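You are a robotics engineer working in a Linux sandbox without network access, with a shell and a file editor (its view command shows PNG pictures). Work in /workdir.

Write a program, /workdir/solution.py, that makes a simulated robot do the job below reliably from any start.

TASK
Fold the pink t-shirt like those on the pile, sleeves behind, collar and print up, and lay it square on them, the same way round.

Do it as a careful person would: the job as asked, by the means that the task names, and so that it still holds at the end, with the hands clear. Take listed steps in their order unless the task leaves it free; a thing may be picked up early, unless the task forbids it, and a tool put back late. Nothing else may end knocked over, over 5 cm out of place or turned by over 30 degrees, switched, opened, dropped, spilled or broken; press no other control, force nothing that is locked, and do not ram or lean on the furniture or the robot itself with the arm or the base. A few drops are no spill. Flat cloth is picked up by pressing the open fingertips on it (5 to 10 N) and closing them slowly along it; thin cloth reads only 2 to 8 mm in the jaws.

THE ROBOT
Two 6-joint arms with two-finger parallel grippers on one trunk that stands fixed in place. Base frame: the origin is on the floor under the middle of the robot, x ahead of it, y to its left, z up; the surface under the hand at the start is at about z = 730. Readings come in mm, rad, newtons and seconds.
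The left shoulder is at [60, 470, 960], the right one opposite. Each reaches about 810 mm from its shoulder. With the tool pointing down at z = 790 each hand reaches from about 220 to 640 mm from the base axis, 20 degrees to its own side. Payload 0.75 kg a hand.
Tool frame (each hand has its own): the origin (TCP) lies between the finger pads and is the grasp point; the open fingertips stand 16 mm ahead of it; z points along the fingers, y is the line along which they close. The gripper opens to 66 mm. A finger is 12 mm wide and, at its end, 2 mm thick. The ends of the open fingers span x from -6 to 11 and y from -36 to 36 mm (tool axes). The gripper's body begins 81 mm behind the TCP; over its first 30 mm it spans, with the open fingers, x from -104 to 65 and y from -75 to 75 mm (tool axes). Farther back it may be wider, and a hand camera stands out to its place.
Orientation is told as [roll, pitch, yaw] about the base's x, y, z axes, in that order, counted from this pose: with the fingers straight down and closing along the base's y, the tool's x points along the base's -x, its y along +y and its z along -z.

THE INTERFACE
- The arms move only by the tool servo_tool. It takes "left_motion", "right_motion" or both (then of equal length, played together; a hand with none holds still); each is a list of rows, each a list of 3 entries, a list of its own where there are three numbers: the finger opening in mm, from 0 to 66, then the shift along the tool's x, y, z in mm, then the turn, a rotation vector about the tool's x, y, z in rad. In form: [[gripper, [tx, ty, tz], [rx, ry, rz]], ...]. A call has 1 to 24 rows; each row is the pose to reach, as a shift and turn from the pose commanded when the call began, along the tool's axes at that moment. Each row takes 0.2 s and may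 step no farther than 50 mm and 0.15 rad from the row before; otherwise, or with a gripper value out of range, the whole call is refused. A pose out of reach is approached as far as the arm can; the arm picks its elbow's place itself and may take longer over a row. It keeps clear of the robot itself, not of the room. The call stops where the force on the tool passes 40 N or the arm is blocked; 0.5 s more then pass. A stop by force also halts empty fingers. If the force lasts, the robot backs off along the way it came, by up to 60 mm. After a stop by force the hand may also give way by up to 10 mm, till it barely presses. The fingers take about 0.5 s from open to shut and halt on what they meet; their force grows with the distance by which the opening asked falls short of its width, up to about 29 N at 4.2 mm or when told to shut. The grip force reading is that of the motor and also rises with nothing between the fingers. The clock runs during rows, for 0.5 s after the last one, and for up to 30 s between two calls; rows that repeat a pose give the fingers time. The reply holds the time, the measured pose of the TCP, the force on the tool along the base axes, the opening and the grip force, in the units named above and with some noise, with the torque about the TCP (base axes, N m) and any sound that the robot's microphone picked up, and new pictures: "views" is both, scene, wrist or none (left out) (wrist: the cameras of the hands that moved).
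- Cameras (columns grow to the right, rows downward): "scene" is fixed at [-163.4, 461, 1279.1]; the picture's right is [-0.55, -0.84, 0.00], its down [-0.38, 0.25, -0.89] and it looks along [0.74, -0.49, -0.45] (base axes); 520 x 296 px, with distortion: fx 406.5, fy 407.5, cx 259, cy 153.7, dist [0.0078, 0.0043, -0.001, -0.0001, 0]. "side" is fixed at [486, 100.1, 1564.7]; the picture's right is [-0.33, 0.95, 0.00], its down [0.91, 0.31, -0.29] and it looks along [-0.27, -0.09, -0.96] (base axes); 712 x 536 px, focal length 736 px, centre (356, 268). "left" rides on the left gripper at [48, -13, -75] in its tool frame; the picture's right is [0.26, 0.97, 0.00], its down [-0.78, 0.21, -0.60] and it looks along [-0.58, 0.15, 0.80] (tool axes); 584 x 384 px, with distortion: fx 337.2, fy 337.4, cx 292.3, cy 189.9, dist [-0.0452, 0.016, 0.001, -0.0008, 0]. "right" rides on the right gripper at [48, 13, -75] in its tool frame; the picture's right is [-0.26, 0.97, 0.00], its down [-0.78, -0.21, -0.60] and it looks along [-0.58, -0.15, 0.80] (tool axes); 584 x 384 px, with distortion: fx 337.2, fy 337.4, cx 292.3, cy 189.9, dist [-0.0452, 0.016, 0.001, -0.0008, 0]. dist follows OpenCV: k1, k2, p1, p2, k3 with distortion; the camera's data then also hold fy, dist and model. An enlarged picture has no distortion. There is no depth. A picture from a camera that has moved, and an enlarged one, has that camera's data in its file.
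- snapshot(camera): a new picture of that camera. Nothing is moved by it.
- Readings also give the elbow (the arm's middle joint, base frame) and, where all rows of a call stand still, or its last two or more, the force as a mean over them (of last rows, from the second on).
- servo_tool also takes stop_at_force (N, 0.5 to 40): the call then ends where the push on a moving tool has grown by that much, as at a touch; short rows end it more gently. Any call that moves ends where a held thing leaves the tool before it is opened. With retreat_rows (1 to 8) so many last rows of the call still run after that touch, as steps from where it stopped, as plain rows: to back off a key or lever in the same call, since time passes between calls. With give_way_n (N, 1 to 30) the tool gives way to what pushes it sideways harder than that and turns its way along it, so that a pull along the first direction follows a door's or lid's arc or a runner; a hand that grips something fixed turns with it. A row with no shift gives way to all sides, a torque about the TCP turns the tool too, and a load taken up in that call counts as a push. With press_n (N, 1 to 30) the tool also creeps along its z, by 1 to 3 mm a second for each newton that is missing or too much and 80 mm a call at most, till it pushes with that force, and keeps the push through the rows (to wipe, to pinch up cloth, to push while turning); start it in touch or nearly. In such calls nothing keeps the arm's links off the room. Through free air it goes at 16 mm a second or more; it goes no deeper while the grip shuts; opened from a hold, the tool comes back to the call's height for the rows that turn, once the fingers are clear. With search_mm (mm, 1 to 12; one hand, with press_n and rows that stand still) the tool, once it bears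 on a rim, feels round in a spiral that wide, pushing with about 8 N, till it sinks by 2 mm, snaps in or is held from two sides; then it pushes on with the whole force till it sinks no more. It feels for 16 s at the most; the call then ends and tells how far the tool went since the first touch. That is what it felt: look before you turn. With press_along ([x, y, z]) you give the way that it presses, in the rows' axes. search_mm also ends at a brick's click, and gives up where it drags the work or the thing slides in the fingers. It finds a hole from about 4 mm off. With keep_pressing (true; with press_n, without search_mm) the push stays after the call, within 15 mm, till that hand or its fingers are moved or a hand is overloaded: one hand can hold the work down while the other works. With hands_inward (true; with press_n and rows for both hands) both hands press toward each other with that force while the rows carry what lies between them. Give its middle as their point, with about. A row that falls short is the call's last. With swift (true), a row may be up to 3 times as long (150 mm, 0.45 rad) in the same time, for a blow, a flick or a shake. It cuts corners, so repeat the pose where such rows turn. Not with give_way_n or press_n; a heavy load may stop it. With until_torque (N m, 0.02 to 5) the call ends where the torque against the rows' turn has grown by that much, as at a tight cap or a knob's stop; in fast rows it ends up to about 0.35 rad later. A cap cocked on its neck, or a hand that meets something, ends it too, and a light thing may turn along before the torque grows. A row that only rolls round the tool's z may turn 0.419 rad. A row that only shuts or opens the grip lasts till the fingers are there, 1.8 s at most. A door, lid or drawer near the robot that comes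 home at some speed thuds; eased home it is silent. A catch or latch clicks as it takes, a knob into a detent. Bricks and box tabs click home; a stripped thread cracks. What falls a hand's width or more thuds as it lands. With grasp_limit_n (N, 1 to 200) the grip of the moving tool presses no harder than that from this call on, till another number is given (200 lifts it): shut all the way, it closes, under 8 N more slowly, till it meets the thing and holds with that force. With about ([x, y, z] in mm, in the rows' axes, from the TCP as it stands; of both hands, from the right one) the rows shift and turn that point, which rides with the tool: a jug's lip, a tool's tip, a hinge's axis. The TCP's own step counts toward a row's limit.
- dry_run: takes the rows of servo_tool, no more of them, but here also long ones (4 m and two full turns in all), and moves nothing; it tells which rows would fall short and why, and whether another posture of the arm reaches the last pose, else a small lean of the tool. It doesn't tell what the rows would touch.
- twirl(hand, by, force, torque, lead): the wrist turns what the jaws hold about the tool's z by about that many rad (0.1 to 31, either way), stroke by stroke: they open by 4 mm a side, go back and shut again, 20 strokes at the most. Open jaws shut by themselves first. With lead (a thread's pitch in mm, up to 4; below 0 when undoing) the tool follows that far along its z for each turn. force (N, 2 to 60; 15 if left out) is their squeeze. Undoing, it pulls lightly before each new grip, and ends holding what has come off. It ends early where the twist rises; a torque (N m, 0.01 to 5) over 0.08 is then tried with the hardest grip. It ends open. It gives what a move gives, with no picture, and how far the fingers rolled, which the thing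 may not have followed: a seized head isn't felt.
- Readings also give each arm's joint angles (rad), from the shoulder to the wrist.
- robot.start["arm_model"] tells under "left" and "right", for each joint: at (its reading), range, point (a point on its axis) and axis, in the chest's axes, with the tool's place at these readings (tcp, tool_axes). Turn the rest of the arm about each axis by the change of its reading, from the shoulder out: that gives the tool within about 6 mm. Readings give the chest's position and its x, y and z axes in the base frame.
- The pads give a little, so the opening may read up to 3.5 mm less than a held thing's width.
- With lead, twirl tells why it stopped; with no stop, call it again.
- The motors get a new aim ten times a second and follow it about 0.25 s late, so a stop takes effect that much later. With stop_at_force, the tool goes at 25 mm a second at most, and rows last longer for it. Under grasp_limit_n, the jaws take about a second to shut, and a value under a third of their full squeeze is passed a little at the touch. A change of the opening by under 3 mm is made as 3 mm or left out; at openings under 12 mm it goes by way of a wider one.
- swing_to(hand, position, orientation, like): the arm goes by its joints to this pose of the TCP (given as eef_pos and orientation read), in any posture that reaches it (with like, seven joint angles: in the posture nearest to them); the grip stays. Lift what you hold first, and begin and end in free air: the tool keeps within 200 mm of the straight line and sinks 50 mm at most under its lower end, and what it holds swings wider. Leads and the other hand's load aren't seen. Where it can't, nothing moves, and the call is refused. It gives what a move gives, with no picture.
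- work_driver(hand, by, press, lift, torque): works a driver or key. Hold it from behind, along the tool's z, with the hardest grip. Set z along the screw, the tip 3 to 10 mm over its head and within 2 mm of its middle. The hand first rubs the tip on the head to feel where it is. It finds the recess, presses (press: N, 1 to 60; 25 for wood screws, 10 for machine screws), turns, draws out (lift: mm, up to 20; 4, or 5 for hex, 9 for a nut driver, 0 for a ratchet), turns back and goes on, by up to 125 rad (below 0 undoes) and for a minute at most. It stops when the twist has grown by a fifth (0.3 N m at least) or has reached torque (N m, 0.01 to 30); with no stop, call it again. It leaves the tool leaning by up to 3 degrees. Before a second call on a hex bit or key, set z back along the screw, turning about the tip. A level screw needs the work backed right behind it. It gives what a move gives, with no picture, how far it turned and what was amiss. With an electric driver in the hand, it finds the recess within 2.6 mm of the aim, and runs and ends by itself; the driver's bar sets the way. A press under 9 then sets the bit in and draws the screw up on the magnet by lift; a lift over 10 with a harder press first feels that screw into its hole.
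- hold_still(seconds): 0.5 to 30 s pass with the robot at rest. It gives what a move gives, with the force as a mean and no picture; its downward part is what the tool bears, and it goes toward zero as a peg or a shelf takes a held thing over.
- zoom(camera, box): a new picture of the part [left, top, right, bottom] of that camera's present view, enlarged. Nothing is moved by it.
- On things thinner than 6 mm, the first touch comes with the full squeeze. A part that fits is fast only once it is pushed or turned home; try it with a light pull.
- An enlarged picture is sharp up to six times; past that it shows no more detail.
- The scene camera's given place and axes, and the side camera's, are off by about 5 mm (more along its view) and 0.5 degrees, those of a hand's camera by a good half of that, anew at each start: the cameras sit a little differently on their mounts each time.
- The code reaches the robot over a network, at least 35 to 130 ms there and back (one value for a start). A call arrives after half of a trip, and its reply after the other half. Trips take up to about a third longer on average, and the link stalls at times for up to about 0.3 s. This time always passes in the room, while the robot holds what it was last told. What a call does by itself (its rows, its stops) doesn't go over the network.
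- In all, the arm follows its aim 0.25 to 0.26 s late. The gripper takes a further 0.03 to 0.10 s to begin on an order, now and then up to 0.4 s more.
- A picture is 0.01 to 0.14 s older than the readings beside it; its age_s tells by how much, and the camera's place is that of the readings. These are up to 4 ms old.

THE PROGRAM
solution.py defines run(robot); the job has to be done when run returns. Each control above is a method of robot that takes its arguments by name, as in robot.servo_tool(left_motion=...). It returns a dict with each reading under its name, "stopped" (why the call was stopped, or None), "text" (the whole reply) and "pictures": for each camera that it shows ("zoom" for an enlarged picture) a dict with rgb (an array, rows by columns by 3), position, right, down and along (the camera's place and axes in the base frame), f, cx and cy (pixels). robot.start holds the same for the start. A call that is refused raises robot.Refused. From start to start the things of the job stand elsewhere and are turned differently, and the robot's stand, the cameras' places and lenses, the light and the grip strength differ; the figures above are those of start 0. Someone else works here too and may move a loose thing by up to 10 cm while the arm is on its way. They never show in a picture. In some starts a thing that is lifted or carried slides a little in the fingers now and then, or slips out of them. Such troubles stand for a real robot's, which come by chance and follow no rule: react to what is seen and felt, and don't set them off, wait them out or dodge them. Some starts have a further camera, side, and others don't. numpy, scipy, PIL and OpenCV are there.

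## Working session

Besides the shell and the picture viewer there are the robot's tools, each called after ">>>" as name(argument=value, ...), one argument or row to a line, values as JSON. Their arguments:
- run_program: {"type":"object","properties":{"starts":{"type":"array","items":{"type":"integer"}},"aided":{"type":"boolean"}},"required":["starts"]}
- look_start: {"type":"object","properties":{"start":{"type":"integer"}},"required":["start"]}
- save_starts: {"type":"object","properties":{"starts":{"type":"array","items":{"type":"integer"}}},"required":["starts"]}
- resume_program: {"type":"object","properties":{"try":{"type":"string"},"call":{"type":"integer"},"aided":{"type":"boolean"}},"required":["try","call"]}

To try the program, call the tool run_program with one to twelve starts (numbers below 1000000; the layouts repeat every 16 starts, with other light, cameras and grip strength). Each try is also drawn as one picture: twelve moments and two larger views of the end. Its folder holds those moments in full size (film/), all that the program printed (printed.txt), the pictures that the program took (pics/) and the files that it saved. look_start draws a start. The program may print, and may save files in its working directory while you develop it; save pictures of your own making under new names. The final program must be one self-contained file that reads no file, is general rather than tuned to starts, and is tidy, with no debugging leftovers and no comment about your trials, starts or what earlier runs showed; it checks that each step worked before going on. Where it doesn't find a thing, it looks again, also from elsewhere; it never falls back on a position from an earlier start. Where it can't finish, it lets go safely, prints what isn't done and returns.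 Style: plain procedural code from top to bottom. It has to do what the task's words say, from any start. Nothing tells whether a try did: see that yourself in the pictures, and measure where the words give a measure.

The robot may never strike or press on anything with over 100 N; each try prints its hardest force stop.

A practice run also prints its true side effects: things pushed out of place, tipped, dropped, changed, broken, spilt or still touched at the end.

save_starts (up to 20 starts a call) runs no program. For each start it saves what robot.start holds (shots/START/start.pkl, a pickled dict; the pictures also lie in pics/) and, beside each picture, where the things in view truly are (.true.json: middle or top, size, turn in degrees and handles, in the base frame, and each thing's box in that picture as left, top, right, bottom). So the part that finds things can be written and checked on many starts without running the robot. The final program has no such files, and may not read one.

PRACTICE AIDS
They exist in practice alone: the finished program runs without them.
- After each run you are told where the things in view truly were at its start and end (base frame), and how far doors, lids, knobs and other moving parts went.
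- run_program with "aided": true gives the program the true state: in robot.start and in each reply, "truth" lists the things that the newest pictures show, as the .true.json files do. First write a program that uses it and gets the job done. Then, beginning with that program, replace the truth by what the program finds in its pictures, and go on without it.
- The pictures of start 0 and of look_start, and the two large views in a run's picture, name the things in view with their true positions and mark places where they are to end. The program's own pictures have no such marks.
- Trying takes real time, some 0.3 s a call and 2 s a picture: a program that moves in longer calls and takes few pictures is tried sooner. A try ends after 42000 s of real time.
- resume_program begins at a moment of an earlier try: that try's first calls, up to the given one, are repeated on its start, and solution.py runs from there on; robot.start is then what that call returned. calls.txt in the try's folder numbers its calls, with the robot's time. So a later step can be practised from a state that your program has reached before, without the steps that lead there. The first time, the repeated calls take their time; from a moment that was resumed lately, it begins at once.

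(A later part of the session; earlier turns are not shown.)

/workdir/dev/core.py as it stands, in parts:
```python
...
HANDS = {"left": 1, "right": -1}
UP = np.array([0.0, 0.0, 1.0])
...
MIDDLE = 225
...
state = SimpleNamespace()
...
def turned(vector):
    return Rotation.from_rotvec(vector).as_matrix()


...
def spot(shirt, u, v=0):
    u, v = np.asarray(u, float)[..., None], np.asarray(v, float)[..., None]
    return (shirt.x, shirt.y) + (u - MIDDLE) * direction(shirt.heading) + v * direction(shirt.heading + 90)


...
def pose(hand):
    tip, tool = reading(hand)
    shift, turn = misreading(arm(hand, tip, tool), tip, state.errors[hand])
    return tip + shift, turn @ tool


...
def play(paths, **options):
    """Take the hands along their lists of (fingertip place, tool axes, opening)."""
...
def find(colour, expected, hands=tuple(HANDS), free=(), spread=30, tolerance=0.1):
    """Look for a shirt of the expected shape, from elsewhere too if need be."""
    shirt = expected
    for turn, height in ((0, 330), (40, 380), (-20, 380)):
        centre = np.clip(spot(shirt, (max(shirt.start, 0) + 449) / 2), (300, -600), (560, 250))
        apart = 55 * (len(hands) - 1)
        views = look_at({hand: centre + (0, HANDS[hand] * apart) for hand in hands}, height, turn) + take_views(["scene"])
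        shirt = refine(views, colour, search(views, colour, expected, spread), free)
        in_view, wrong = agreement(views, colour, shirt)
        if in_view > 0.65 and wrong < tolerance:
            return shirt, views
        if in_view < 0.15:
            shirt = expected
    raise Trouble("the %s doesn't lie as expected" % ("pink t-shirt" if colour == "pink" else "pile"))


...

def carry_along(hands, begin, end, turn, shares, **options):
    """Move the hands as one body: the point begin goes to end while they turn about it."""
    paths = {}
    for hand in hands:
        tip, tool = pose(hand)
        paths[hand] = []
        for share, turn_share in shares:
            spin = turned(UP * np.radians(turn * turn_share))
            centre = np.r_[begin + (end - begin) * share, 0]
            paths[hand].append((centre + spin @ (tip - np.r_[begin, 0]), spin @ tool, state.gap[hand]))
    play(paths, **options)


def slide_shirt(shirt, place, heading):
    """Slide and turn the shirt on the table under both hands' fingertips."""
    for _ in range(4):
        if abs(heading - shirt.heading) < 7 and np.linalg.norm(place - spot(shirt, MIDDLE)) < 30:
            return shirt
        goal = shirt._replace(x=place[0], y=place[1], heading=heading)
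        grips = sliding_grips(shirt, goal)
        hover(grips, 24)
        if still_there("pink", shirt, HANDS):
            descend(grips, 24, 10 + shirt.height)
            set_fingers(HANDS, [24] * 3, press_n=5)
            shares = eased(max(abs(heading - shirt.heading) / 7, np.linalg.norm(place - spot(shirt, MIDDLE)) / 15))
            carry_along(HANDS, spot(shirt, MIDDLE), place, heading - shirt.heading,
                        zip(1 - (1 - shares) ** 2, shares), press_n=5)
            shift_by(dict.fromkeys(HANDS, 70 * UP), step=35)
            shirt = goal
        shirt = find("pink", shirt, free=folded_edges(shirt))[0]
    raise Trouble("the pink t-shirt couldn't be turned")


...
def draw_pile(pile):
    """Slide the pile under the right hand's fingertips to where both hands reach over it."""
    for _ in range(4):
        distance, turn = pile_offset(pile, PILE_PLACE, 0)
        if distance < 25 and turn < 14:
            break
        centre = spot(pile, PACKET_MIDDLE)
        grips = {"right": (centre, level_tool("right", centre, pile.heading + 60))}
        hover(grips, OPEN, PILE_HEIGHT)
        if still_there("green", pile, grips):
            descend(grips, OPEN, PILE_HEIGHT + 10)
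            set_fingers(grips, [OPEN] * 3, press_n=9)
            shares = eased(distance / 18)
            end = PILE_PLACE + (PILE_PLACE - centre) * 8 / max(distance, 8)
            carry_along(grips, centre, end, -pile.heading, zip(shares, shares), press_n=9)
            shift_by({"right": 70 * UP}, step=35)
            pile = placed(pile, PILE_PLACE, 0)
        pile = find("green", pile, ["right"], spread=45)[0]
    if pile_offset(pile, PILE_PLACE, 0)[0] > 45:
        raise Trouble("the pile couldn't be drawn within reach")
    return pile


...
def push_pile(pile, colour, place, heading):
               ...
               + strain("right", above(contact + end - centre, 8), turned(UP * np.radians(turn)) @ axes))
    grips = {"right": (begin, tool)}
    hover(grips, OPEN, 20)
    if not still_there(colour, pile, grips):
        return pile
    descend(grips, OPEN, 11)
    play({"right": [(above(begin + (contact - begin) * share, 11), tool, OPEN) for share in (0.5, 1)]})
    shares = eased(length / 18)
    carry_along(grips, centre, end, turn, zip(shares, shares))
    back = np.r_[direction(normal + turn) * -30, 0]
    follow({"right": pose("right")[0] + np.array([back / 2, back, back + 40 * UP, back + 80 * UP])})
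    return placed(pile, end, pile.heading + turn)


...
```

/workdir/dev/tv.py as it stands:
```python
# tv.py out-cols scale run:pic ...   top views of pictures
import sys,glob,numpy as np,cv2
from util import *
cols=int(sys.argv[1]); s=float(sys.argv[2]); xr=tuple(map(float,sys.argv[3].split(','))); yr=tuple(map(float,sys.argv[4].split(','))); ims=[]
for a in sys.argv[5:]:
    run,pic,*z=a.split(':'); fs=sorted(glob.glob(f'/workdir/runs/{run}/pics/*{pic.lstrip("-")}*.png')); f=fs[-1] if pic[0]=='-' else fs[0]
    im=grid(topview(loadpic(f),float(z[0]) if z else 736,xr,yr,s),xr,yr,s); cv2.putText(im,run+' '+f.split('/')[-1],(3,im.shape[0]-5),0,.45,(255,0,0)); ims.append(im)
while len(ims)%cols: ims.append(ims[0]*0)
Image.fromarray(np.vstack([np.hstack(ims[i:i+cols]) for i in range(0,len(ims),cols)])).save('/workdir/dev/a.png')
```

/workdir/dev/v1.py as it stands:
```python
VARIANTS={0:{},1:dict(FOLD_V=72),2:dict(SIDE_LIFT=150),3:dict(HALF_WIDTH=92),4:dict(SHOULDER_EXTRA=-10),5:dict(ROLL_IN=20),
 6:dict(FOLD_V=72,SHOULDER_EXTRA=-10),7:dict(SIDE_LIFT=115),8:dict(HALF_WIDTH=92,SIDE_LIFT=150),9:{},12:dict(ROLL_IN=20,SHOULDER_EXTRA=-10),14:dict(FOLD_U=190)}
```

>>> run_program(
  starts=[0,2,3,9],
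  aided=true,
)

```text
start 0: the program ran to its end; ended at 28 s after 42 calls; force stops 0; side effects: none; picture: runs/012_start0/film.png
truly, at the start (base frame, mm): stencilled pink t-shirt middle [451.0, 90.0, 732.0], its own corners (two of the hem, then the upper outer ends) [[248.0, 291.0, 732.0], [196.0, -38.0, 732.0], [525.0, -177.0, 733.0], [604.0, 321.0, 733.0]], the middle of its top edge [651.0, 58.0, 732.0], 100% lying open
truly, at the end (base frame, mm): stencilled pink t-shirt middle [450.0, 90.0, 732.0], its own corners (two of the hem, then the upper outer ends) [[248.0, 290.0, 732.0], [196.0, -38.0, 732.0], [525.0, -176.0, 732.0], [602.0, 322.0, 732.0]], the middle of its top edge [650.0, 60.0, 732.0], 100% lying open; folded green t-shirt middle [438.0, -336.0, 761.0], turned -99.0 degrees; folded yellow t-shirt middle [447.0, -339.0, 740.0], turned -101.0 degrees
L 0 {}
ERR Trouble("the pink t-shirt doesn't lie as expected")
t 27.4

start 2: the program ran to its end; ended at 30 s after 45 calls; force stops 0; side effects: none; picture: runs/012_start2/film.png
truly, at the start (base frame, mm): stencilled pink t-shirt middle [446.0, -35.0, 732.0], its own corners (two of the hem, then the upper outer ends) [[213.0, 130.0, 732.0], [216.0, -203.0, 732.0], [563.0, -286.0, 733.0], [559.0, 218.0, 733.0]], the middle of its top edge [649.0, -33.0, 732.0], 100% lying open; folded green t-shirt middle [422.0, -545.0, 761.0], turned -60.0 degrees; folded yellow t-shirt middle [428.0, -540.0, 740.0], turned -62.0 degrees
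truly, at the end (base frame, mm): stencilled pink t-shirt middle [446.0, -34.0, 732.0], its own corners (two of the hem, then the upper outer ends) [[214.0, 130.0, 732.0], [216.0, -203.0, 732.0], [564.0, -284.0, 732.0], [556.0, 220.0, 732.0]], the middle of its top edge [648.0, -31.0, 732.0], 100% lying open
L 2 {'SIDE_LIFT': 150}
ERR Trouble("the pink t-shirt doesn't lie as expected")
t 29.9

start 3: the program ran to its end; ended at 27 s after 42 calls; force stops 0; side effects: none; picture: runs/012_start3/film.png
truly, at the start (base frame, mm): stencilled pink t-shirt middle [424.0, 12.0, 732.0], its own corners (two of the hem, then the upper outer ends) [[192.0, 177.0, 732.0], [193.0, -156.0, 732.0], [540.0, -240.0, 733.0], [537.0, 265.0, 733.0]], the middle of its top edge [627.0, 13.0, 732.0], 100% lying open; folded green t-shirt middle [439.0, -446.0, 761.0], turned -109.0 degrees; folded yellow t-shirt middle [449.0, -443.0, 740.0], turned -112.0 degrees
truly, at the end (base frame, mm): stencilled pink t-shirt middle [423.0, 13.0, 732.0], its own corners (two of the hem, then the upper outer ends) [[191.0, 176.0, 732.0], [194.0, -157.0, 732.0], [541.0, -238.0, 732.0], [535.0, 266.0, 733.0]], the middle of its top edge [625.0, 16.0, 732.0], 100% lying open
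L 3 {'HALF_WIDTH': 92}
ERR Trouble("the pink t-shirt doesn't lie as expected")
t 26.6

start 9: the program ran to its end; ended at 31 s after 42 calls; force stops 0; side effects: none; picture: runs/012_start9/film.png
truly, at the start (base frame, mm): stencilled pink t-shirt middle [440.0, 121.0, 732.0], its own corners (two of the hem, then the upper outer ends) [[242.0, 326.0, 732.0], [183.0, -2.0, 732.0], [508.0, -148.0, 733.0], [598.0, 349.0, 733.0]], the middle of its top edge [640.0, 85.0, 732.0], 100% lying open
truly, at the end (base frame, mm): stencilled pink t-shirt middle [440.0, 121.0, 732.0], its own corners (two of the hem, then the upper outer ends) [[241.0, 325.0, 732.0], [183.0, -2.0, 732.0], [508.0, -148.0, 732.0], [598.0, 349.0, 733.0]], the middle of its top edge [640.0, 85.0, 732.0], 100% lying open
L 9 {}
ERR Trouble("the pink t-shirt doesn't lie as expected")
t 30.6
```

```bash
cd /workdir; cut -c1-200 runs/012_start0/log.txt | head -70
```

```text
  0.0 search ((),pink,S(450,0,0,300,300,-50,2),45) -> S(455,70,-9,300,300,-50,2)
  1.8     . 4  l[371,202,1055]w66.0/0F[-5,4,-3] r[330,-109,1056]w66.0/0F[4,6,3]
  4.4     . 9  l[346,199,1078]w66.0/0F[-1,0,-3] r[286,-112,1088]w66.0/0F[0,-1,-3]
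  6.9     . 9  l[413,213,1071]w66.0/0F[-4,3,-3] r[357,-91,1076]w66.0/0F[-6,-8,-6]
  6.9 search ((),pink,S(455,70,-9,300,300,-50,2),12) -> S(440,70,-6,300,300,-50,2)
  6.9 calibrate ((),S(440,70,-6,300,300,-50,2)) -> S(448,94,-9,300,300,-50,2)
  6.9 agreement ((),pink,S(448,94,-9,300,300,-50,2),8) -> (0.36,0.00)
  6.9 agreement ((),pink,S(448,94,-9,300,300,-50,2),8) -> (0.50,0.00)
  6.9 agreement ((),pink,S(448,94,-9,300,300,-50,2),8) -> (0.78,0.00)
  6.9 agreement ((),pink,S(448,94,-9,300,300,-50,2),8) -> (0.89,0.00)
  6.9 agreement ((),pink,S(448,94,-9,300,300,-50,2),8) -> (0.87,0.00)
  6.9 agreement ((),pink,S(448,94,-9,300,300,-50,2),8) -> (0.89,0.00)
  6.9 agreement ((),pink,S(448,94,-9,300,300,-50,2)) -> (0.99,0.00)
  6.9 survey () -> S(448,94,-9,300,300,-50,2)
  6.9   TRUE survey [[248,291,732],[196,-38,732],[525,-177,733],[604,321,733],[651,58,732]] [451,90,732] 739
  6.9   TRUE green [438,-336,761] -99.0
  6.9 search ((),green,S(330,-400,0,89,89,225,34),45) -> S(325,-320,-6,89,89,225,34)
  6.9 agreement ((),green,S(325,-320,-6,89,89,225,34),25) -> (0.47,0.00)
 10.4     . 9  l[423,216,1074]w66.0/0F[-3,2,-1] r[395,-380,1048]w66.0/0F[5,3,2]
 10.4 search ((),green,S(325,-320,0,89,89,225,34),180) -> S(335,-310,-9,89,89,225,34)
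 10.4 refine ((),green,S(335,-310,-9,89,89,225,34),()) -> S(334,-311,-10,89,89,225,34)
 10.4 agreement ((),green,S(334,-311,-10,89,89,225,34)) -> (1.00,0.00)
 10.4 find_pile () -> S(334,-311,-10,89,89,225,34)
 10.4   TRUE find_pile [[248,291,732],[196,-38,732],[525,-177,733],[604,321,733],[651,58,732]] [451,90,732] 739
 10.4   TRUE green [438,-336,761] -99.0
 14.6     . 14  l[557,174,799]w24.1/0F[-10,5,1] r[327,45,798]w23.8/0F[-3,-7,1]
 14.6 agreement ((),pink,S(448,94,-9,300,300,-50,2),15) -> (0.88,0.00)
 15.7     . 2  l[560,172,761]w24.1/0F[0,-2,2] r[326,55,760]w23.8/0F[-1,-2,2]
 16.7     . 2  l[557,176,741]w24.1/0F[2,0,3] r[323,53,739]w23.8/0F[-2,-4,1]
 17.9     . 3 P l[557,175,735]w24.1/0F[-1,0,2] r[324,56,737]w23.8/0F[-4,-8,8]
 19.1     . 3  l[550,180,782]w24.1/0F[1,-1,-4] r[321,50,781]w23.8/0F[0,0,-3]
 21.9     . 11  l[351,226,1056]w66.0/0F[1,0,-3] r[318,-90,1061]w65.7/0F[-1,0,-2]
 21.9 search ((),pink,S(400,84,90,300,300,-50,2),30) -> S(460,85,111,300,300,-50,2)
 21.9 refine ((),pink,S(460,85,111,300,300,-50,2),()) -> S(436,57,128,300,300,-50,2)
 21.9 agreement ((),pink,S(436,57,128,300,300,-50,2)) -> (0.98,0.29)
 24.3     . 7  l[321,192,1113]w66.0/0F[-4,5,-4] r[325,-125,1108]w65.7/0F[0,1,-2]
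 24.3 search ((),pink,S(400,84,90,300,300,-50,2),30) -> S(485,80,120,300,300,-50,2)
 24.3 refine ((),pink,S(485,80,120,300,300,-50,2),()) -> S(508,62,135,300,300,-50,2)
 24.3 agreement ((),pink,S(508,62,135,300,300,-50,2)) -> (1.00,0.29)
 27.4     . 10  l[448,214,1103]w66.0/0F[-6,5,-5] r[391,-133,1118]w65.7/0F[4,4,3]
 27.4 search ((),pink,S(400,84,90,300,300,-50,2),30) -> S(450,85,81,300,300,-50,2)
 27.4 refine ((),pink,S(450,85,81,300,300,-50,2),()) -> S(454,97,81,300,300,-50,2)
 27.4 agreement ((),pink,S(454,97,81,300,300,-50,2)) -> (1.00,0.27)
Traceback (most recent call last):
  File "solution.py", line 825, in run
    try: _run(Spy(robot))
         ~~~~^^^^^^^^^^^^
  File "solution.py", line 765, in run
    shirt = slide_shirt(shirt, work_place(shirt, home), 90)
  File "solution.py", line 800, in g
    r=f(*a,**k)
  File "solution.py", line 583, in slide_shirt
    shirt = find("pink", shirt, free=folded_edges(shirt))[0]
            ~~~~^^^^^^^^^^^^^^^^^^^^^^^^^^^^^^^^^^^^^^^^^
  File "solution.py", line 509, in find
    raise Trouble("the %s doesn't lie as expected" % ("pink t-shirt" if colour == "pink" else "pile"))
<run_path>.Trouble: the pink t-shirt doesn't lie as expected
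 27.4 errors [0,1,0,0,0,0,2,-3,-1,-1,0,0,4,0,-1] [2,-2,2,0,0,0,0,-1,-2,0,0,-1,2,-1,-1] [-1,3,0,0,0,0]
```

```bash
cd /workdir/dev; python - <<'EOF'
s=open('core.py').read()
s=s.replace('''def carry_along(hands, begin, end, turn, shares, **options):
    """Move the hands as one body: the point begin goes to end while they turn about it."""
    paths = {}
    for hand in hands:
        tip, tool = pose(hand)
        paths[hand] = []
        for share, turn_share in shares:
            spin = turned(UP * np.radians(turn * turn_share))
            centre = np.r_[begin + (end - begin) * share, 0]
            paths[hand].append((centre + spin @ (tip - np.r_[begin, 0]), spin @ tool, state.gap[hand]))
    play(paths, **options)
''','''def carry_along(hands, begin, shifts, turns, **options):
    """Move the hands as one body: they turn about the point begin while it shifts."""
    centre, spins = np.r_[begin, 0], turned(np.outer(np.radians(turns), UP))
    play({hand: [(centre + np.r_[shift, 0] + spin @ (pose(hand)[0] - centre), spin @ pose(hand)[1], state.gap[hand])
                 for shift, spin in zip(shifts, spins)] for hand in hands}, **options)
''')
s=s.replace('''            carry_along(HANDS, spot(shirt, MIDDLE), place, heading - shirt.heading,
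                        zip(1 - (1 - shares) ** 2, shares), press_n=5)''','''            carry_along(HANDS, spot(shirt, MIDDLE), np.outer(1 - (1 - shares) ** 2, place - spot(shirt, MIDDLE)),
                        shares * (heading - shirt.heading), press_n=5)''')
s=s.replace('''carry_along(grips, centre, end, -pile.heading, zip(shares, shares), press_n=9)''','''carry_along(grips, centre, np.outer(shares, end - centre), -shares * pile.heading, press_n=9)''')
s=s.replace('''carry_along(grips, centre, end, turn, zip(shares, shares))''','''carry_along(grips, centre, np.outer(shares, end - centre), shares * turn)''')
s=s.replace('''    for turn, height in ((0, 330), (40, 380), (-20, 380)):''','''    for turn, height, spread in ((0, 330, spread), (40, 380, 180), (-20, 380, spread)):''')
open('core.py','w').write(s)
EOF
python fk.py $(seq 0 15); python fk.py 0; cat core.py tail.py v1.py > ../solution.py
```

```text
0 t 132 calls 69
    slide_shirt.find t5 gap 37
1 t 132 calls 68
2 t 136 calls 68
    slide_shirt.find t5 gap 30
3 t 135 calls 69
    slide_shirt.find t5 gap 44
4 t 133 calls 69
    slide_shirt.find t5 gap 44
5 t 140 calls 70
    slide_shirt.find t6 gap 22
6 t 133 calls 69
    slide_shirt.find t5 gap 44
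7 t 130 calls 68
    slide_shirt.find t5 gap 44
8 t 139 calls 70
    slide_shirt.find t5 gap 34
9 t 150 calls 76
    slide_shirt.find t5 gap 44
10 t 132 calls 69
    slide_shirt.find t5 gap 43
11 t 137 calls 69
    slide_shirt.find t6 gap 26
12 t 141 calls 74
    slide_shirt.find t5 gap 44
    put_pile_back.push_pile t21 gap 275 right 18 [ 260. -260.  741.]
13 t 137 calls 68
    slide_shirt.find t6 gap 22
14 t 135 calls 69
    slide_shirt.find t5 gap 30
15 t 135 calls 68
    slide_shirt.find t5 gap 44
0 t 132 calls 69
    survey.look_at t6 gap 88
    find_pile.find t2 gap 105
    slide_shirt.hover t6 gap 57
    slide_shirt.descend t4 gap 85
    slide_shirt.set_fingers t2 gap 85
    slide_shirt.carry_along t7 gap 83
    slide_shirt.shift_by t2 gap 83
    slide_shirt.find t5 gap 37
    fold_side.hover t5 gap 78
    fold_side.pinch t14 gap 170
    fold_side.follow t9 gap 176
    fold_side.let_go t5 gap 176
    fold_side.find t4 gap 71
    find.look_at t4 gap 47
    draw_pile.hover t2 gap 356
    draw_pile.descend t2 gap 404
    draw_pile.set_fingers t1 gap 412
    draw_pile.carry_along t3 gap 266
    draw_pile.shift_by t1 gap 211
    draw_pile.find t2 gap 175
    lay_on_pile.hover t3 gap 36
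    lay_on_pile.pinch t7 gap 17
    lay_on_pile.carry t8 gap 27
    lay_on_pile.let_go t2 gap 27
    park.move t3 gap 103
    put_pile_back.push_pile t14 gap 275
    put_pile_back.find t6 gap 442
```

>>> run_program(
  starts=[0,1,2,3,4,5,6,7,8,9,12,14],
  aided=true,
)

```text
start 0: the program ran to its end; ended at 187 s after 155 calls; force stops 0; side effects: shirt pile was pushed out of place; picture: runs/013_start0/film.png
truly, at the start (base frame, mm): stencilled pink t-shirt middle [451.0, 90.0, 732.0], its own corners (two of the hem, then the upper outer ends) [[248.0, 291.0, 732.0], [196.0, -38.0, 732.0], [525.0, -177.0, 733.0], [604.0, 321.0, 733.0]], the middle of its top edge [651.0, 58.0, 732.0], 100% lying open
truly, at the end (base frame, mm): stencilled pink t-shirt middle [336.0, -167.0, 789.0], its own corners (two of the hem, then the upper outer ends) [[386.0, -95.0, 790.0], [403.0, -214.0, 774.0], [386.0, -178.0, 774.0], [391.0, -141.0, 776.0]], the middle of its top edge [454.0, -186.0, 773.0], 29% lying open; folded green t-shirt middle [353.0, -165.0, 761.0], turned -91.0 degrees; folded yellow t-shirt middle [363.0, -164.0, 740.0], turned -93.0 degrees
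L 0 {}
ERR Trouble("the pile isn't back in its place")
t 186.5

start 1: the program ran to its end; ended at 134 s after 126 calls; force stops 0; side effects: none; picture: runs/013_start1/film.png
truly, at the start (base frame, mm): stencilled pink t-shirt middle [463.0, 142.0, 732.0], its own corners (two of the hem, then the upper outer ends) [[226.0, 301.0, 732.0], [237.0, -32.0, 732.0], [586.0, -106.0, 733.0], [569.0, 398.0, 733.0]], the middle of its top edge [666.0, 149.0, 732.0], 100% lying open; folded green t-shirt middle [475.0, -314.0, 761.0], turned -61.0 degrees
truly, at the end (base frame, mm): stencilled pink t-shirt middle [439.0, 60.0, 739.0], its own corners (two of the hem, then the upper outer ends) [[215.0, 42.0, 732.0], [213.0, 42.0, 738.0], [550.0, 95.0, 737.0], [538.0, 101.0, 731.0]], the middle of its top edge [629.0, 89.0, 732.0], 42% lying open; folded green t-shirt middle [475.0, -314.0, 761.0], turned -61.0 degrees; folded yellow t-shirt middle [481.0, -309.0, 740.0], turned -64.0 degrees
L 1 {'FOLD_V': 72}
ERR Trouble("the pink t-shirt couldn't be turned")
t 133.9

start 2: the program ran to its end; ended at 200 s after 177 calls; force stops 0; side effects: none; picture: runs/013_start2/film.png
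truly, at the start (base frame, mm): stencilled pink t-shirt middle [446.0, -35.0, 732.0], its own corners (two of the hem, then the upper outer ends) [[213.0, 130.0, 732.0], [216.0, -203.0, 732.0], [563.0, -286.0, 733.0], [559.0, 218.0, 733.0]], the middle of its top edge [649.0, -33.0, 732.0], 100% lying open; folded green t-shirt middle [422.0, -545.0, 761.0], turned -60.0 degrees; folded yellow t-shirt middle [428.0, -540.0, 740.0], turned -62.0 degrees
truly, at the end (base frame, mm): stencilled pink t-shirt middle [433.0, -539.0, 786.0], its own corners (two of the hem, then the upper outer ends) [[471.0, -490.0, 779.0], [514.0, -591.0, 781.0], [500.0, -498.0, 773.0], [488.0, -529.0, 774.0]], the middle of its top edge [540.0, -482.0, 773.0], 31% lying open; folded green t-shirt middle [442.0, -526.0, 761.0], turned -60.0 degrees; folded yellow t-shirt middle [448.0, -521.0, 740.0], turned -63.0 degrees; shut orange tin middle [258.0, -758.0, 740.0], turned -110.0 degrees; shut green tin middle [307.0, -825.0, 740.0], turned -85.0 degrees
L 2 {'SIDE_LIFT': 150}
ERR Trouble("the pile isn't back in its place")
t 199.9

start 3: the program ran to its end; ended at 171 s after 155 calls; force stops 0; side effects: shirt pile was pushed out of place; shirt pile is still touched; shirt is still touched; picture: runs/013_start3/film.png
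truly, at the start (base frame, mm): stencilled pink t-shirt middle [424.0, 12.0, 732.0], its own corners (two of the hem, then the upper outer ends) [[192.0, 177.0, 732.0], [193.0, -156.0, 732.0], [540.0, -240.0, 733.0], [537.0, 265.0, 733.0]], the middle of its top edge [627.0, 13.0, 732.0], 100% lying open; folded green t-shirt middle [439.0, -446.0, 761.0], turned -109.0 degrees; folded yellow t-shirt middle [449.0, -443.0, 740.0], turned -112.0 degrees
truly, at the end (base frame, mm): stencilled pink t-shirt middle [201.0, -233.0, 792.0], its own corners (two of the hem, then the upper outer ends) [[206.0, -232.0, 789.0], [208.0, -319.0, 773.0], [226.0, -269.0, 784.0], [215.0, -247.0, 777.0]], the middle of its top edge [273.0, -273.0, 762.0], 14% lying open; folded yellow t-shirt middle [146.0, -276.0, 713.0], turned -119.0 degrees; folded green t-shirt middle [132.0, -282.0, 761.0], turned -119.0 degrees
L 3 {'HALF_WIDTH': 92}
ERR Trouble('an arm was stopped on its way')
t 171.0

start 4: the program ran to its end; ended at 201 s after 155 calls; force stops 0; side effects: none; picture: runs/013_start4/film.png
truly, at the start (base frame, mm): stencilled pink t-shirt middle [428.0, 103.0, 732.0], its own corners (two of the hem, then the upper outer ends) [[196.0, 269.0, 732.0], [197.0, -64.0, 732.0], [544.0, -149.0, 733.0], [542.0, 356.0, 733.0]], the middle of its top edge [631.0, 104.0, 732.0], 100% lying open; folded green t-shirt middle [378.0, -385.0, 761.0], turned -91.0 degrees
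truly, at the end (base frame, mm): stencilled pink t-shirt middle [353.0, -387.0, 787.0], its own corners (two of the hem, then the upper outer ends) [[423.0, -354.0, 773.0], [429.0, -444.0, 774.0], [410.0, -379.0, 782.0], [407.0, -393.0, 772.0]], the middle of its top edge [473.0, -399.0, 774.0], 27% lying open; folded green t-shirt middle [375.0, -390.0, 761.0], turned -92.0 degrees; folded yellow t-shirt middle [385.0, -390.0, 740.0], turned -95.0 degrees; shut orange tin middle [308.0, -658.0, 740.0], turned -110.0 degrees; shut green tin middle [357.0, -725.0, 740.0], turned -85.0 degrees; shut purple tin middle [250.0, -720.0, 740.0], turned -78.0 degrees
L 4 {'SHOULDER_EXTRA': -10}
t 200.1

start 5: the program ran to its end; ended at 37 s after 43 calls; force stops 0; side effects: none; picture: runs/013_start5/film.png
truly, at the start (base frame, mm): stencilled pink t-shirt middle [497.0, -88.0, 732.0], its own corners (two of the hem, then the upper outer ends) [[298.0, 116.0, 732.0], [240.0, -212.0, 732.0], [567.0, -356.0, 733.0], [653.0, 141.0, 733.0]], the middle of its top edge [697.0, -123.0, 732.0], 100% lying open; folded green t-shirt middle [502.0, -547.0, 761.0], turned -69.0 degrees; folded yellow t-shirt middle [511.0, -538.0, 740.0], turned -72.0 degrees
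truly, at the end (base frame, mm): stencilled pink t-shirt middle [429.0, -38.0, 736.0], its own corners (two of the hem, then the upper outer ends) [[220.0, -194.0, 732.0], [550.0, -225.0, 732.0], [659.0, -123.0, 732.0], [264.0, 174.0, 732.0]], the middle of its top edge [521.0, 104.0, 732.0], 85% lying open
L 5 {'ROLL_IN': 20}
ERR Trouble("the pink t-shirt doesn't lie as expected")
t 36.2

start 6: the program ran to its end; ended at 197 s after 168 calls; force stops 0; side effects: shirt pile was pushed out of place; picture: runs/013_start6/film.png
truly, at the start (base frame, mm): stencilled pink t-shirt middle [465.0, 115.0, 732.0], its own corners (two of the hem, then the upper outer ends) [[226.0, 271.0, 732.0], [242.0, -62.0, 732.0], [592.0, -131.0, 733.0], [568.0, 373.0, 733.0]], the middle of its top edge [668.0, 125.0, 732.0], 100% lying open
truly, at the end (base frame, mm): stencilled pink t-shirt middle [350.0, -171.0, 789.0], its own corners (two of the hem, then the upper outer ends) [[431.0, -90.0, 773.0], [417.0, -225.0, 773.0], [422.0, -169.0, 773.0], [401.0, -148.0, 772.0]], the middle of its top edge [468.0, -176.0, 773.0], 29% lying open; folded green t-shirt middle [363.0, -169.0, 761.0], turned -90.0 degrees; folded yellow t-shirt middle [374.0, -169.0, 740.0], turned -93.0 degrees
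L 6 {'FOLD_V': 72, 'SHOULDER_EXTRA': -10}
ERR Trouble("the pile isn't back in its place")
t 197.1

start 7: the program ran to its end; ended at 202 s after 174 calls; force stops 0; side effects: shirt pile was pushed out of place; picture: runs/013_start7/film.png
truly, at the start (base frame, mm): stencilled pink t-shirt middle [463.0, 129.0, 732.0], its own corners (two of the hem, then the upper outer ends) [[204.0, 248.0, 732.0], [268.0, -79.0, 732.0], [624.0, -96.0, 732.0], [527.0, 399.0, 733.0]], the middle of its top edge [662.0, 169.0, 732.0], 100% lying open; folded green t-shirt middle [440.0, -347.0, 761.0], turned -86.0 degrees; folded yellow t-shirt middle [452.0, -340.0, 740.0], turned -89.0 degrees
truly, at the end (base frame, mm): stencilled pink t-shirt middle [343.0, -166.0, 787.0], its own corners (two of the hem, then the upper outer ends) [[405.0, -129.0, 783.0], [424.0, -204.0, 774.0], [413.0, -175.0, 780.0], [400.0, -160.0, 772.0]], the middle of its top edge [456.0, -199.0, 773.0], 28% lying open; folded green t-shirt middle [358.0, -158.0, 761.0], turned -89.0 degrees; folded yellow t-shirt middle [368.0, -154.0, 740.0], turned -92.0 degrees
L 7 {'SIDE_LIFT': 115}
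ERR Trouble("the pile isn't back in its place")
t 202.0

start 8: the program ran to its end; ended at 181 s after 159 calls; force stops 0; side effects: shirt pile was pushed out of place; picture: runs/013_start8/film.png
truly, at the start (base frame, mm): stencilled pink t-shirt middle [417.0, -122.0, 732.0], its own corners (two of the hem, then the upper outer ends) [[180.0, 37.0, 732.0], [191.0, -295.0, 732.0], [540.0, -370.0, 733.0], [522.0, 134.0, 732.0]], the middle of its top edge [620.0, -115.0, 732.0], 100% lying open; folded green t-shirt middle [430.0, -580.0, 761.0], turned -84.0 degrees; folded yellow t-shirt middle [442.0, -571.0, 740.0], turned -87.0 degrees
truly, at the end (base frame, mm): stencilled pink t-shirt middle [349.0, -168.0, 787.0], its own corners (two of the hem, then the upper outer ends) [[406.0, -128.0, 774.0], [404.0, -249.0, 773.0], [397.0, -153.0, 775.0], [430.0, -124.0, 784.0]], the middle of its top edge [468.0, -221.0, 767.0], 32% lying open; folded green t-shirt middle [354.0, -162.0, 761.0], turned -95.0 degrees; folded yellow t-shirt middle [364.0, -170.0, 740.0], turned -98.0 degrees
L 8 {'HALF_WIDTH': 92, 'SIDE_LIFT': 150}
ERR Trouble("the pile doesn't lie as expected")
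t 181.2

start 9: the program ran to its end; ended at 196 s after 165 calls; force stops 0; side effects: shirt pile was pushed out of place; picture: runs/013_start9/film.png
truly, at the start (base frame, mm): stencilled pink t-shirt middle [440.0, 121.0, 732.0], its own corners (two of the hem, then the upper outer ends) [[242.0, 326.0, 732.0], [183.0, -2.0, 732.0], [508.0, -148.0, 733.0], [598.0, 349.0, 733.0]], the middle of its top edge [640.0, 85.0, 732.0], 100% lying open
truly, at the end (base frame, mm): stencilled pink t-shirt middle [344.0, -164.0, 785.0], its own corners (two of the hem, then the upper outer ends) [[414.0, -129.0, 777.0], [404.0, -273.0, 742.0], [414.0, -147.0, 783.0], [405.0, -136.0, 781.0]], the middle of its top edge [459.0, -170.0, 773.0], 30% lying open; folded green t-shirt middle [366.0, -160.0, 761.0], turned -89.0 degrees; folded yellow t-shirt middle [376.0, -158.0, 740.0], turned -92.0 degrees
L 9 {}
ERR Trouble("the pile doesn't lie as expected")
t 195.7

start 12: the program ran to its end; ended at 186 s after 164 calls; force stops 0; side effects: shirt pile was pushed out of place; picture: runs/013_start12/film.png
truly, at the start (base frame, mm): stencilled pink t-shirt middle [481.0, 138.0, 732.0], its own corners (two of the hem, then the upper outer ends) [[270.0, 330.0, 732.0], [232.0, -1.0, 732.0], [567.0, -125.0, 733.0], [623.0, 376.0, 733.0]], the middle of its top edge [683.0, 116.0, 732.0], 100% lying open; folded green t-shirt middle [540.0, -391.0, 761.0], turned -115.0 degrees
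truly, at the end (base frame, mm): stencilled pink t-shirt middle [337.0, -300.0, 790.0], its own corners (two of the hem, then the upper outer ends) [[402.0, -305.0, 775.0], [379.0, -355.0, 777.0], [389.0, -315.0, 786.0], [384.0, -310.0, 778.0]], the middle of its top edge [447.0, -359.0, 773.0], 26% lying open; folded green t-shirt middle [361.0, -310.0, 761.0], turned -113.0 degrees; folded yellow t-shirt middle [371.0, -305.0, 740.0], turned -115.0 degrees; shut orange tin middle [358.0, -658.0, 740.0], turned -110.0 degrees
L 12 {'ROLL_IN': 20, 'SHOULDER_EXTRA': -10}
ERR Trouble("the pile isn't back in its place")
t 185.8

start 14: the program ran to its end; ended at 252 s after 212 calls; force stops 0; side effects: none; picture: runs/013_start14/film.png
truly, at the start (base frame, mm): stencilled pink t-shirt middle [449.0, -34.0, 732.0], its own corners (two of the hem, then the upper outer ends) [[225.0, 142.0, 732.0], [211.0, -191.0, 732.0], [553.0, -291.0, 733.0], [574.0, 213.0, 733.0]], the middle of its top edge [652.0, -43.0, 732.0], 100% lying open; folded green t-shirt middle [383.0, -454.0, 761.0], turned -99.0 degrees; folded yellow t-shirt middle [393.0, -457.0, 740.0], turned -101.0 degrees
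truly, at the end (base frame, mm): stencilled pink t-shirt middle [330.0, -446.0, 788.0], its own corners (two of the hem, then the upper outer ends) [[414.0, -430.0, 774.0], [337.0, -478.0, 776.0], [426.0, -454.0, 772.0], [369.0, -505.0, 772.0]], the middle of its top edge [462.0, -439.0, 762.0], 28% lying open; folded green t-shirt middle [337.0, -444.0, 761.0], turned -100.0 degrees; folded yellow t-shirt middle [347.0, -448.0, 740.0], turned -103.0 degrees; shut orange tin middle [358.0, -758.0, 740.0], turned -110.0 degrees
L 14 {'FOLD_U': 190}
ERR Trouble("the pile isn't back in its place")
t 251.3
```

```bash
cd /workdir/dev; rm -f a.png; python tv.py 4 1.1 130,560 -400,30 013_start0:-side:785 013_start6:-side:785 013_start7:-side:785 013_start8:-side:785 013_start9:-side:785; ls ../runs/013_start0/pics | grep side | tr '\n' ' '; grep -v "^ *[0-9.]* *\. " ../runs/013_start0/log.txt | cut -c1-190 | sed -n 20,200p
```

```text
000_side.json 000_side.png 015_side.json 015_side.png 023_side.json 023_side.png 038_side.json 038_side.png 059_side.json 059_side.png 080_side.json 080_side.png 095_side.json 095_side.png 111_side.json 111_side.png 123_side.json 123_side.png 128_side.json 128_side.png 139_side.json 139_side.png 148_side.json 148_side.png 157_side.json 157_side.png 166_side.json 166_side.png  10.6   TRUE find_pile [[248,291,732],[196,-38,732],[525,-177,733],[604,321,733],[651,58,732]] [451,90,732] 739
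 10.6   TRUE green [438,-336,761] -99.0
 14.4 agreement ((),pink,S(446,94,-9,300,300,-50,2),15) -> (0.89,0.00)
 25.6 search ((),pink,S(400,83,90,300,300,-50,2),30) -> S(400,90,87,300,300,-50,2)
 25.6 refine ((),pink,S(400,90,87,300,300,-50,2),()) -> S(395,88,88,300,300,-50,2)
 25.6 agreement ((),pink,S(395,88,88,300,300,-50,2)) -> (1.00,0.00)
 25.6 slide_shirt (S(446,94,-9,300,300,-50,2),[400,83],90) -> S(395,88,88,300,300,-50,2)
 25.6   TRUE slide_shirt [[219,-131,732],[552,-141,732],[647,201,732],[144,215,730],[398,296,732]] [392,94,732] 738
 25.6   TRUE green [438,-336,761] -99.0
 28.3 agreement ((),pink,S(395,88,88,300,300,-50,2),15) -> (0.82,0.00)
 36.0 pinch ({l[310,263],r[300,-115]},44,2.50,2,[22,-1]) -> None
 43.5 let_go ({l1,r-1}) -> None
 46.0 search ((),pink,S(395,88,88,87,300,-50,8),30) -> S(390,85,88,87,300,-50,8)
 46.0 refine ((),pink,S(390,85,88,87,300,-50,8),(left)) -> S(380,84,90,73,300,-50,8)
 46.0 agreement ((),pink,S(380,84,90,73,300,-50,8)) -> (1.00,0.00)
 46.0 fold_side (S(395,88,88,300,300,-50,2),left) -> S(380,84,90,73,300,-50,8)
 46.0   TRUE fold_side [[329,-136,732],[545,-144,732],[636,202,732],[315,197,731],[392,289,742]] [415,88,736] 759
 46.0   TRUE green [438,-336,761] -99.0
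 49.0 agreement ((),pink,S(380,84,90,73,300,-50,8),15) -> (0.96,0.00)
 56.4 pinch ({l[472,256],r[469,-122]},44,2.50,2,[-22,0]) -> None
 63.9 let_go ({l1,r-1}) -> None
 66.2 search ((),pink,S(380,84,90,73,87,-50,8),30) -> S(385,80,90,73,87,-50,8)
 66.2 refine ((),pink,S(385,80,90,73,87,-50,8),(left,right)) -> S(389,79,90,81,82,-50,8)
 66.2 agreement ((),pink,S(389,79,90,81,82,-50,8)) -> (1.00,0.00)
 66.2 fold_side (S(380,84,90,73,300,-50,8),right) -> S(389,79,90,81,82,-50,8)
 66.2   TRUE fold_side [[327,-137,732],[400,-142,732],[396,205,734],[315,195,731],[390,287,736]] [382,87,739] 765
 66.2   TRUE green [438,-336,761] -99.0
 69.3 agreement ((),pink,S(389,79,90,81,82,-50,8),15) -> (0.98,0.00)
 80.2 search ((),pink,S(420,80,0,81,82,-50,8),30) -> S(430,75,3,81,82,-50,8)
 80.2 refine ((),pink,S(430,75,3,81,82,-50,8),(left,right)) -> S(427,96,3,54,102,-50,8)
 80.2 agreement ((),pink,S(427,96,3,54,102,-50,8)) -> (0.93,0.02)
 80.2 slide_shirt (S(389,79,90,81,82,-50,8),[420,80],0) -> S(427,96,3,54,102,-50,8)
 80.2   TRUE slide_shirt [[205,86,732],[205,51,735],[545,70,734],[530,143,731],[628,79,739]] [429,74,739] 765
 80.2   TRUE green [438,-336,761] -99.0
 83.1 search ((),green,S(333,-311,-10,89,89,225,34),30) -> S(330,-310,-10,89,89,225,34)
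 83.1 refine ((),green,S(330,-310,-10,89,89,225,34),()) -> S(333,-311,-10,89,89,225,34)
 83.1 agreement ((),green,S(333,-311,-10,89,89,225,34)) -> (1.00,0.00)
 85.4 agreement ((),green,S(333,-311,-10,89,89,225,34),15) -> (0.93,0.00)
 95.0 search ((),green,S(243,-155,0,89,89,225,34),45) -> S(245,-155,-3,89,89,225,34)
 95.0 refine ((),green,S(245,-155,-3,89,89,225,34),()) -> S(245,-159,-2,89,89,225,34)
 95.0 agreement ((),green,S(245,-159,-2,89,89,225,34)) -> (1.00,0.00)
 95.0 draw_pile (S(333,-311,-10,89,89,225,34)) -> S(245,-159,-2,89,89,225,34)
 95.0   TRUE draw_pile [[205,86,732],[205,51,735],[545,70,734],[530,143,731],[628,79,739]] [429,74,739] 765
 95.0   TRUE green [353,-165,761] -91.0
112.0 pinch ({l[400,131],r[407,11]},50,4.50,10) -> None
120.7   TRUE held [[384,-95,791],[403,-214,775],[386,-177,774],[390,-140,778],[454,-186,773]] [335,-166,788] 817
120.7   TRUE green [353,-165,761] -91.0
128.0 let_go ({l1,r-1}) -> None
128.0 lay_on_pile (S(427,96,3,54,102,-50,8),S(245,-159,-2,89,89,225,34)) -> None
128.0   TRUE lay_on_pile [[386,-95,790],[403,-214,774],[386,-178,774],[391,-141,776],[454,-186,773]] [336,-167,789] 819
128.0   TRUE green [353,-165,761] -91.0
130.1 search ((),pink,S(245,-159,-2,89,89,225,52),30) -> S(240,-165,1,89,89,225,52)
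130.1 refine ((),pink,S(240,-165,1,89,89,225,52),(left,right,start)) -> S(245,-185,2,112,87,220,52)
130.1 agreement ((),pink,S(245,-185,2,112,87,220,52)) -> (0.94,0.02)
139.5 agreement ((),either,S(245,-159,-2,89,89,225,47),15) -> (0.38,0.38)
139.5 push_pile (S(245,-159,-2,89,89,225,47),either,[443,-330],-9.97) -> S(245,-159,-2,89,89,225,47)
139.5   TRUE push_pile [[386,-95,790],[403,-214,774],[386,-178,774],[391,-141,776],[454,-186,773]] [336,-167,789] 819
139.5   TRUE green [353,-165,761] -91.0
145.9 search ((),either,S(245,-159,-2,89,89,225,47),30) -> S(245,-155,-5,89,89,225,47)
145.9 refine ((),either,S(245,-155,-5,89,89,225,47),()) -> S(249,-152,-11,89,89,225,47)
145.9 agreement ((),either,S(249,-152,-11,89,89,225,47)) -> (1.00,0.17)
152.9 agreement ((),either,S(249,-152,-11,89,89,225,47),15) -> (0.53,0.32)
152.9 push_pile (S(249,-152,-11,89,89,225,47),either,[443,-330],-9.97) -> S(249,-152,-11,89,89,225,47)
152.9   TRUE push_pile [[386,-95,790],[403,-214,774],[386,-178,774],[391,-141,776],[454,-186,773]] [336,-167,789] 819
152.9   TRUE green [353,-165,761] -91.0
159.5 search ((),either,S(249,-152,-11,89,89,225,47),30) -> S(245,-160,-5,89,89,225,47)
159.5 refine ((),either,S(245,-160,-5,89,89,225,47),()) -> S(249,-153,-10,89,89,225,47)
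159.5 agreement ((),either,S(249,-153,-10,89,89,225,47)) -> (1.00,0.16)
166.4 agreement ((),either,S(249,-153,-10,89,89,225,47),15) -> (0.51,0.27)
166.4 push_pile (S(249,-153,-10,89,89,225,47),either,[443,-330],-9.97) -> S(249,-153,-10,89,89,225,47)
166.4   TRUE push_pile [[386,-95,790],[403,-214,774],[386,-178,774],[391,-141,776],[454,-186,773]] [336,-167,789] 819
166.4   TRUE green [353,-165,761] -91.0
173.1 search ((),either,S(249,-153,-10,89,89,225,47),30) -> S(250,-155,-7,89,89,225,47)
173.1 refine ((),either,S(250,-155,-7,89,89,225,47),()) -> S(247,-153,-10,89,89,225,47)
173.1 agreement ((),either,S(247,-153,-10,89,89,225,47)) -> (1.00,0.17)
179.8 agreement ((),either,S(247,-153,-10,89,89,225,47),15) -> (0.51,0.28)
179.8 push_pile (S(247,-153,-10,89,89,225,47),either,[443,-330],-9.97) -> S(247,-153,-10,89,89,225,47)
179.8   TRUE push_pile [[386,-95,790],[403,-214,774],[386,-178,774],[391,-141,776],[454,-186,773]] [336,-167,789] 819
179.8   TRUE green [353,-165,761] -91.0
186.5 search ((),either,S(247,-153,-10,89,89,225,47),30) -> S(250,-155,-7,89,89,225,47)
186.5 refine ((),either,S(250,-155,-7,89,89,225,47),()) -> S(248,-152,-10,89,89,225,47)
186.5 agreement ((),either,S(248,-152,-10,89,89,225,47)) -> (1.00,0.17)
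Traceback (most recent call last):
  File "solution.py", line 819, in run
    try: _run(Spy(robot))
         ~~~~^^^^^^^^^^^^
  File "solution.py", line 768, in run
    put_pile_back(pile._replace(height=PILE_HEIGHT + 5), "either", home)
    ~~~~~~~~~~~~~^^^^^^^^^^^^^^^^^^^^^^^^^^^^^^^^^^^^^^^^^^^^^^^^^^^^^^^
  File "solution.py", line 794, in g
    r=f(*a,**k)
  File "solution.py", line 738, in put_pile_back
    raise Trouble("the pile isn't back in its place")
<run_path>.Trouble: the pile isn't back in its place
186.5 errors [-1,1,0,0,0,0,2,-2,0,-1,0,0,4,0,-1] [2,-2,1,0,0,0,-1,-1,-1,0,0,0,2,-2,-1] [-1,3,0,0,0,0]
```

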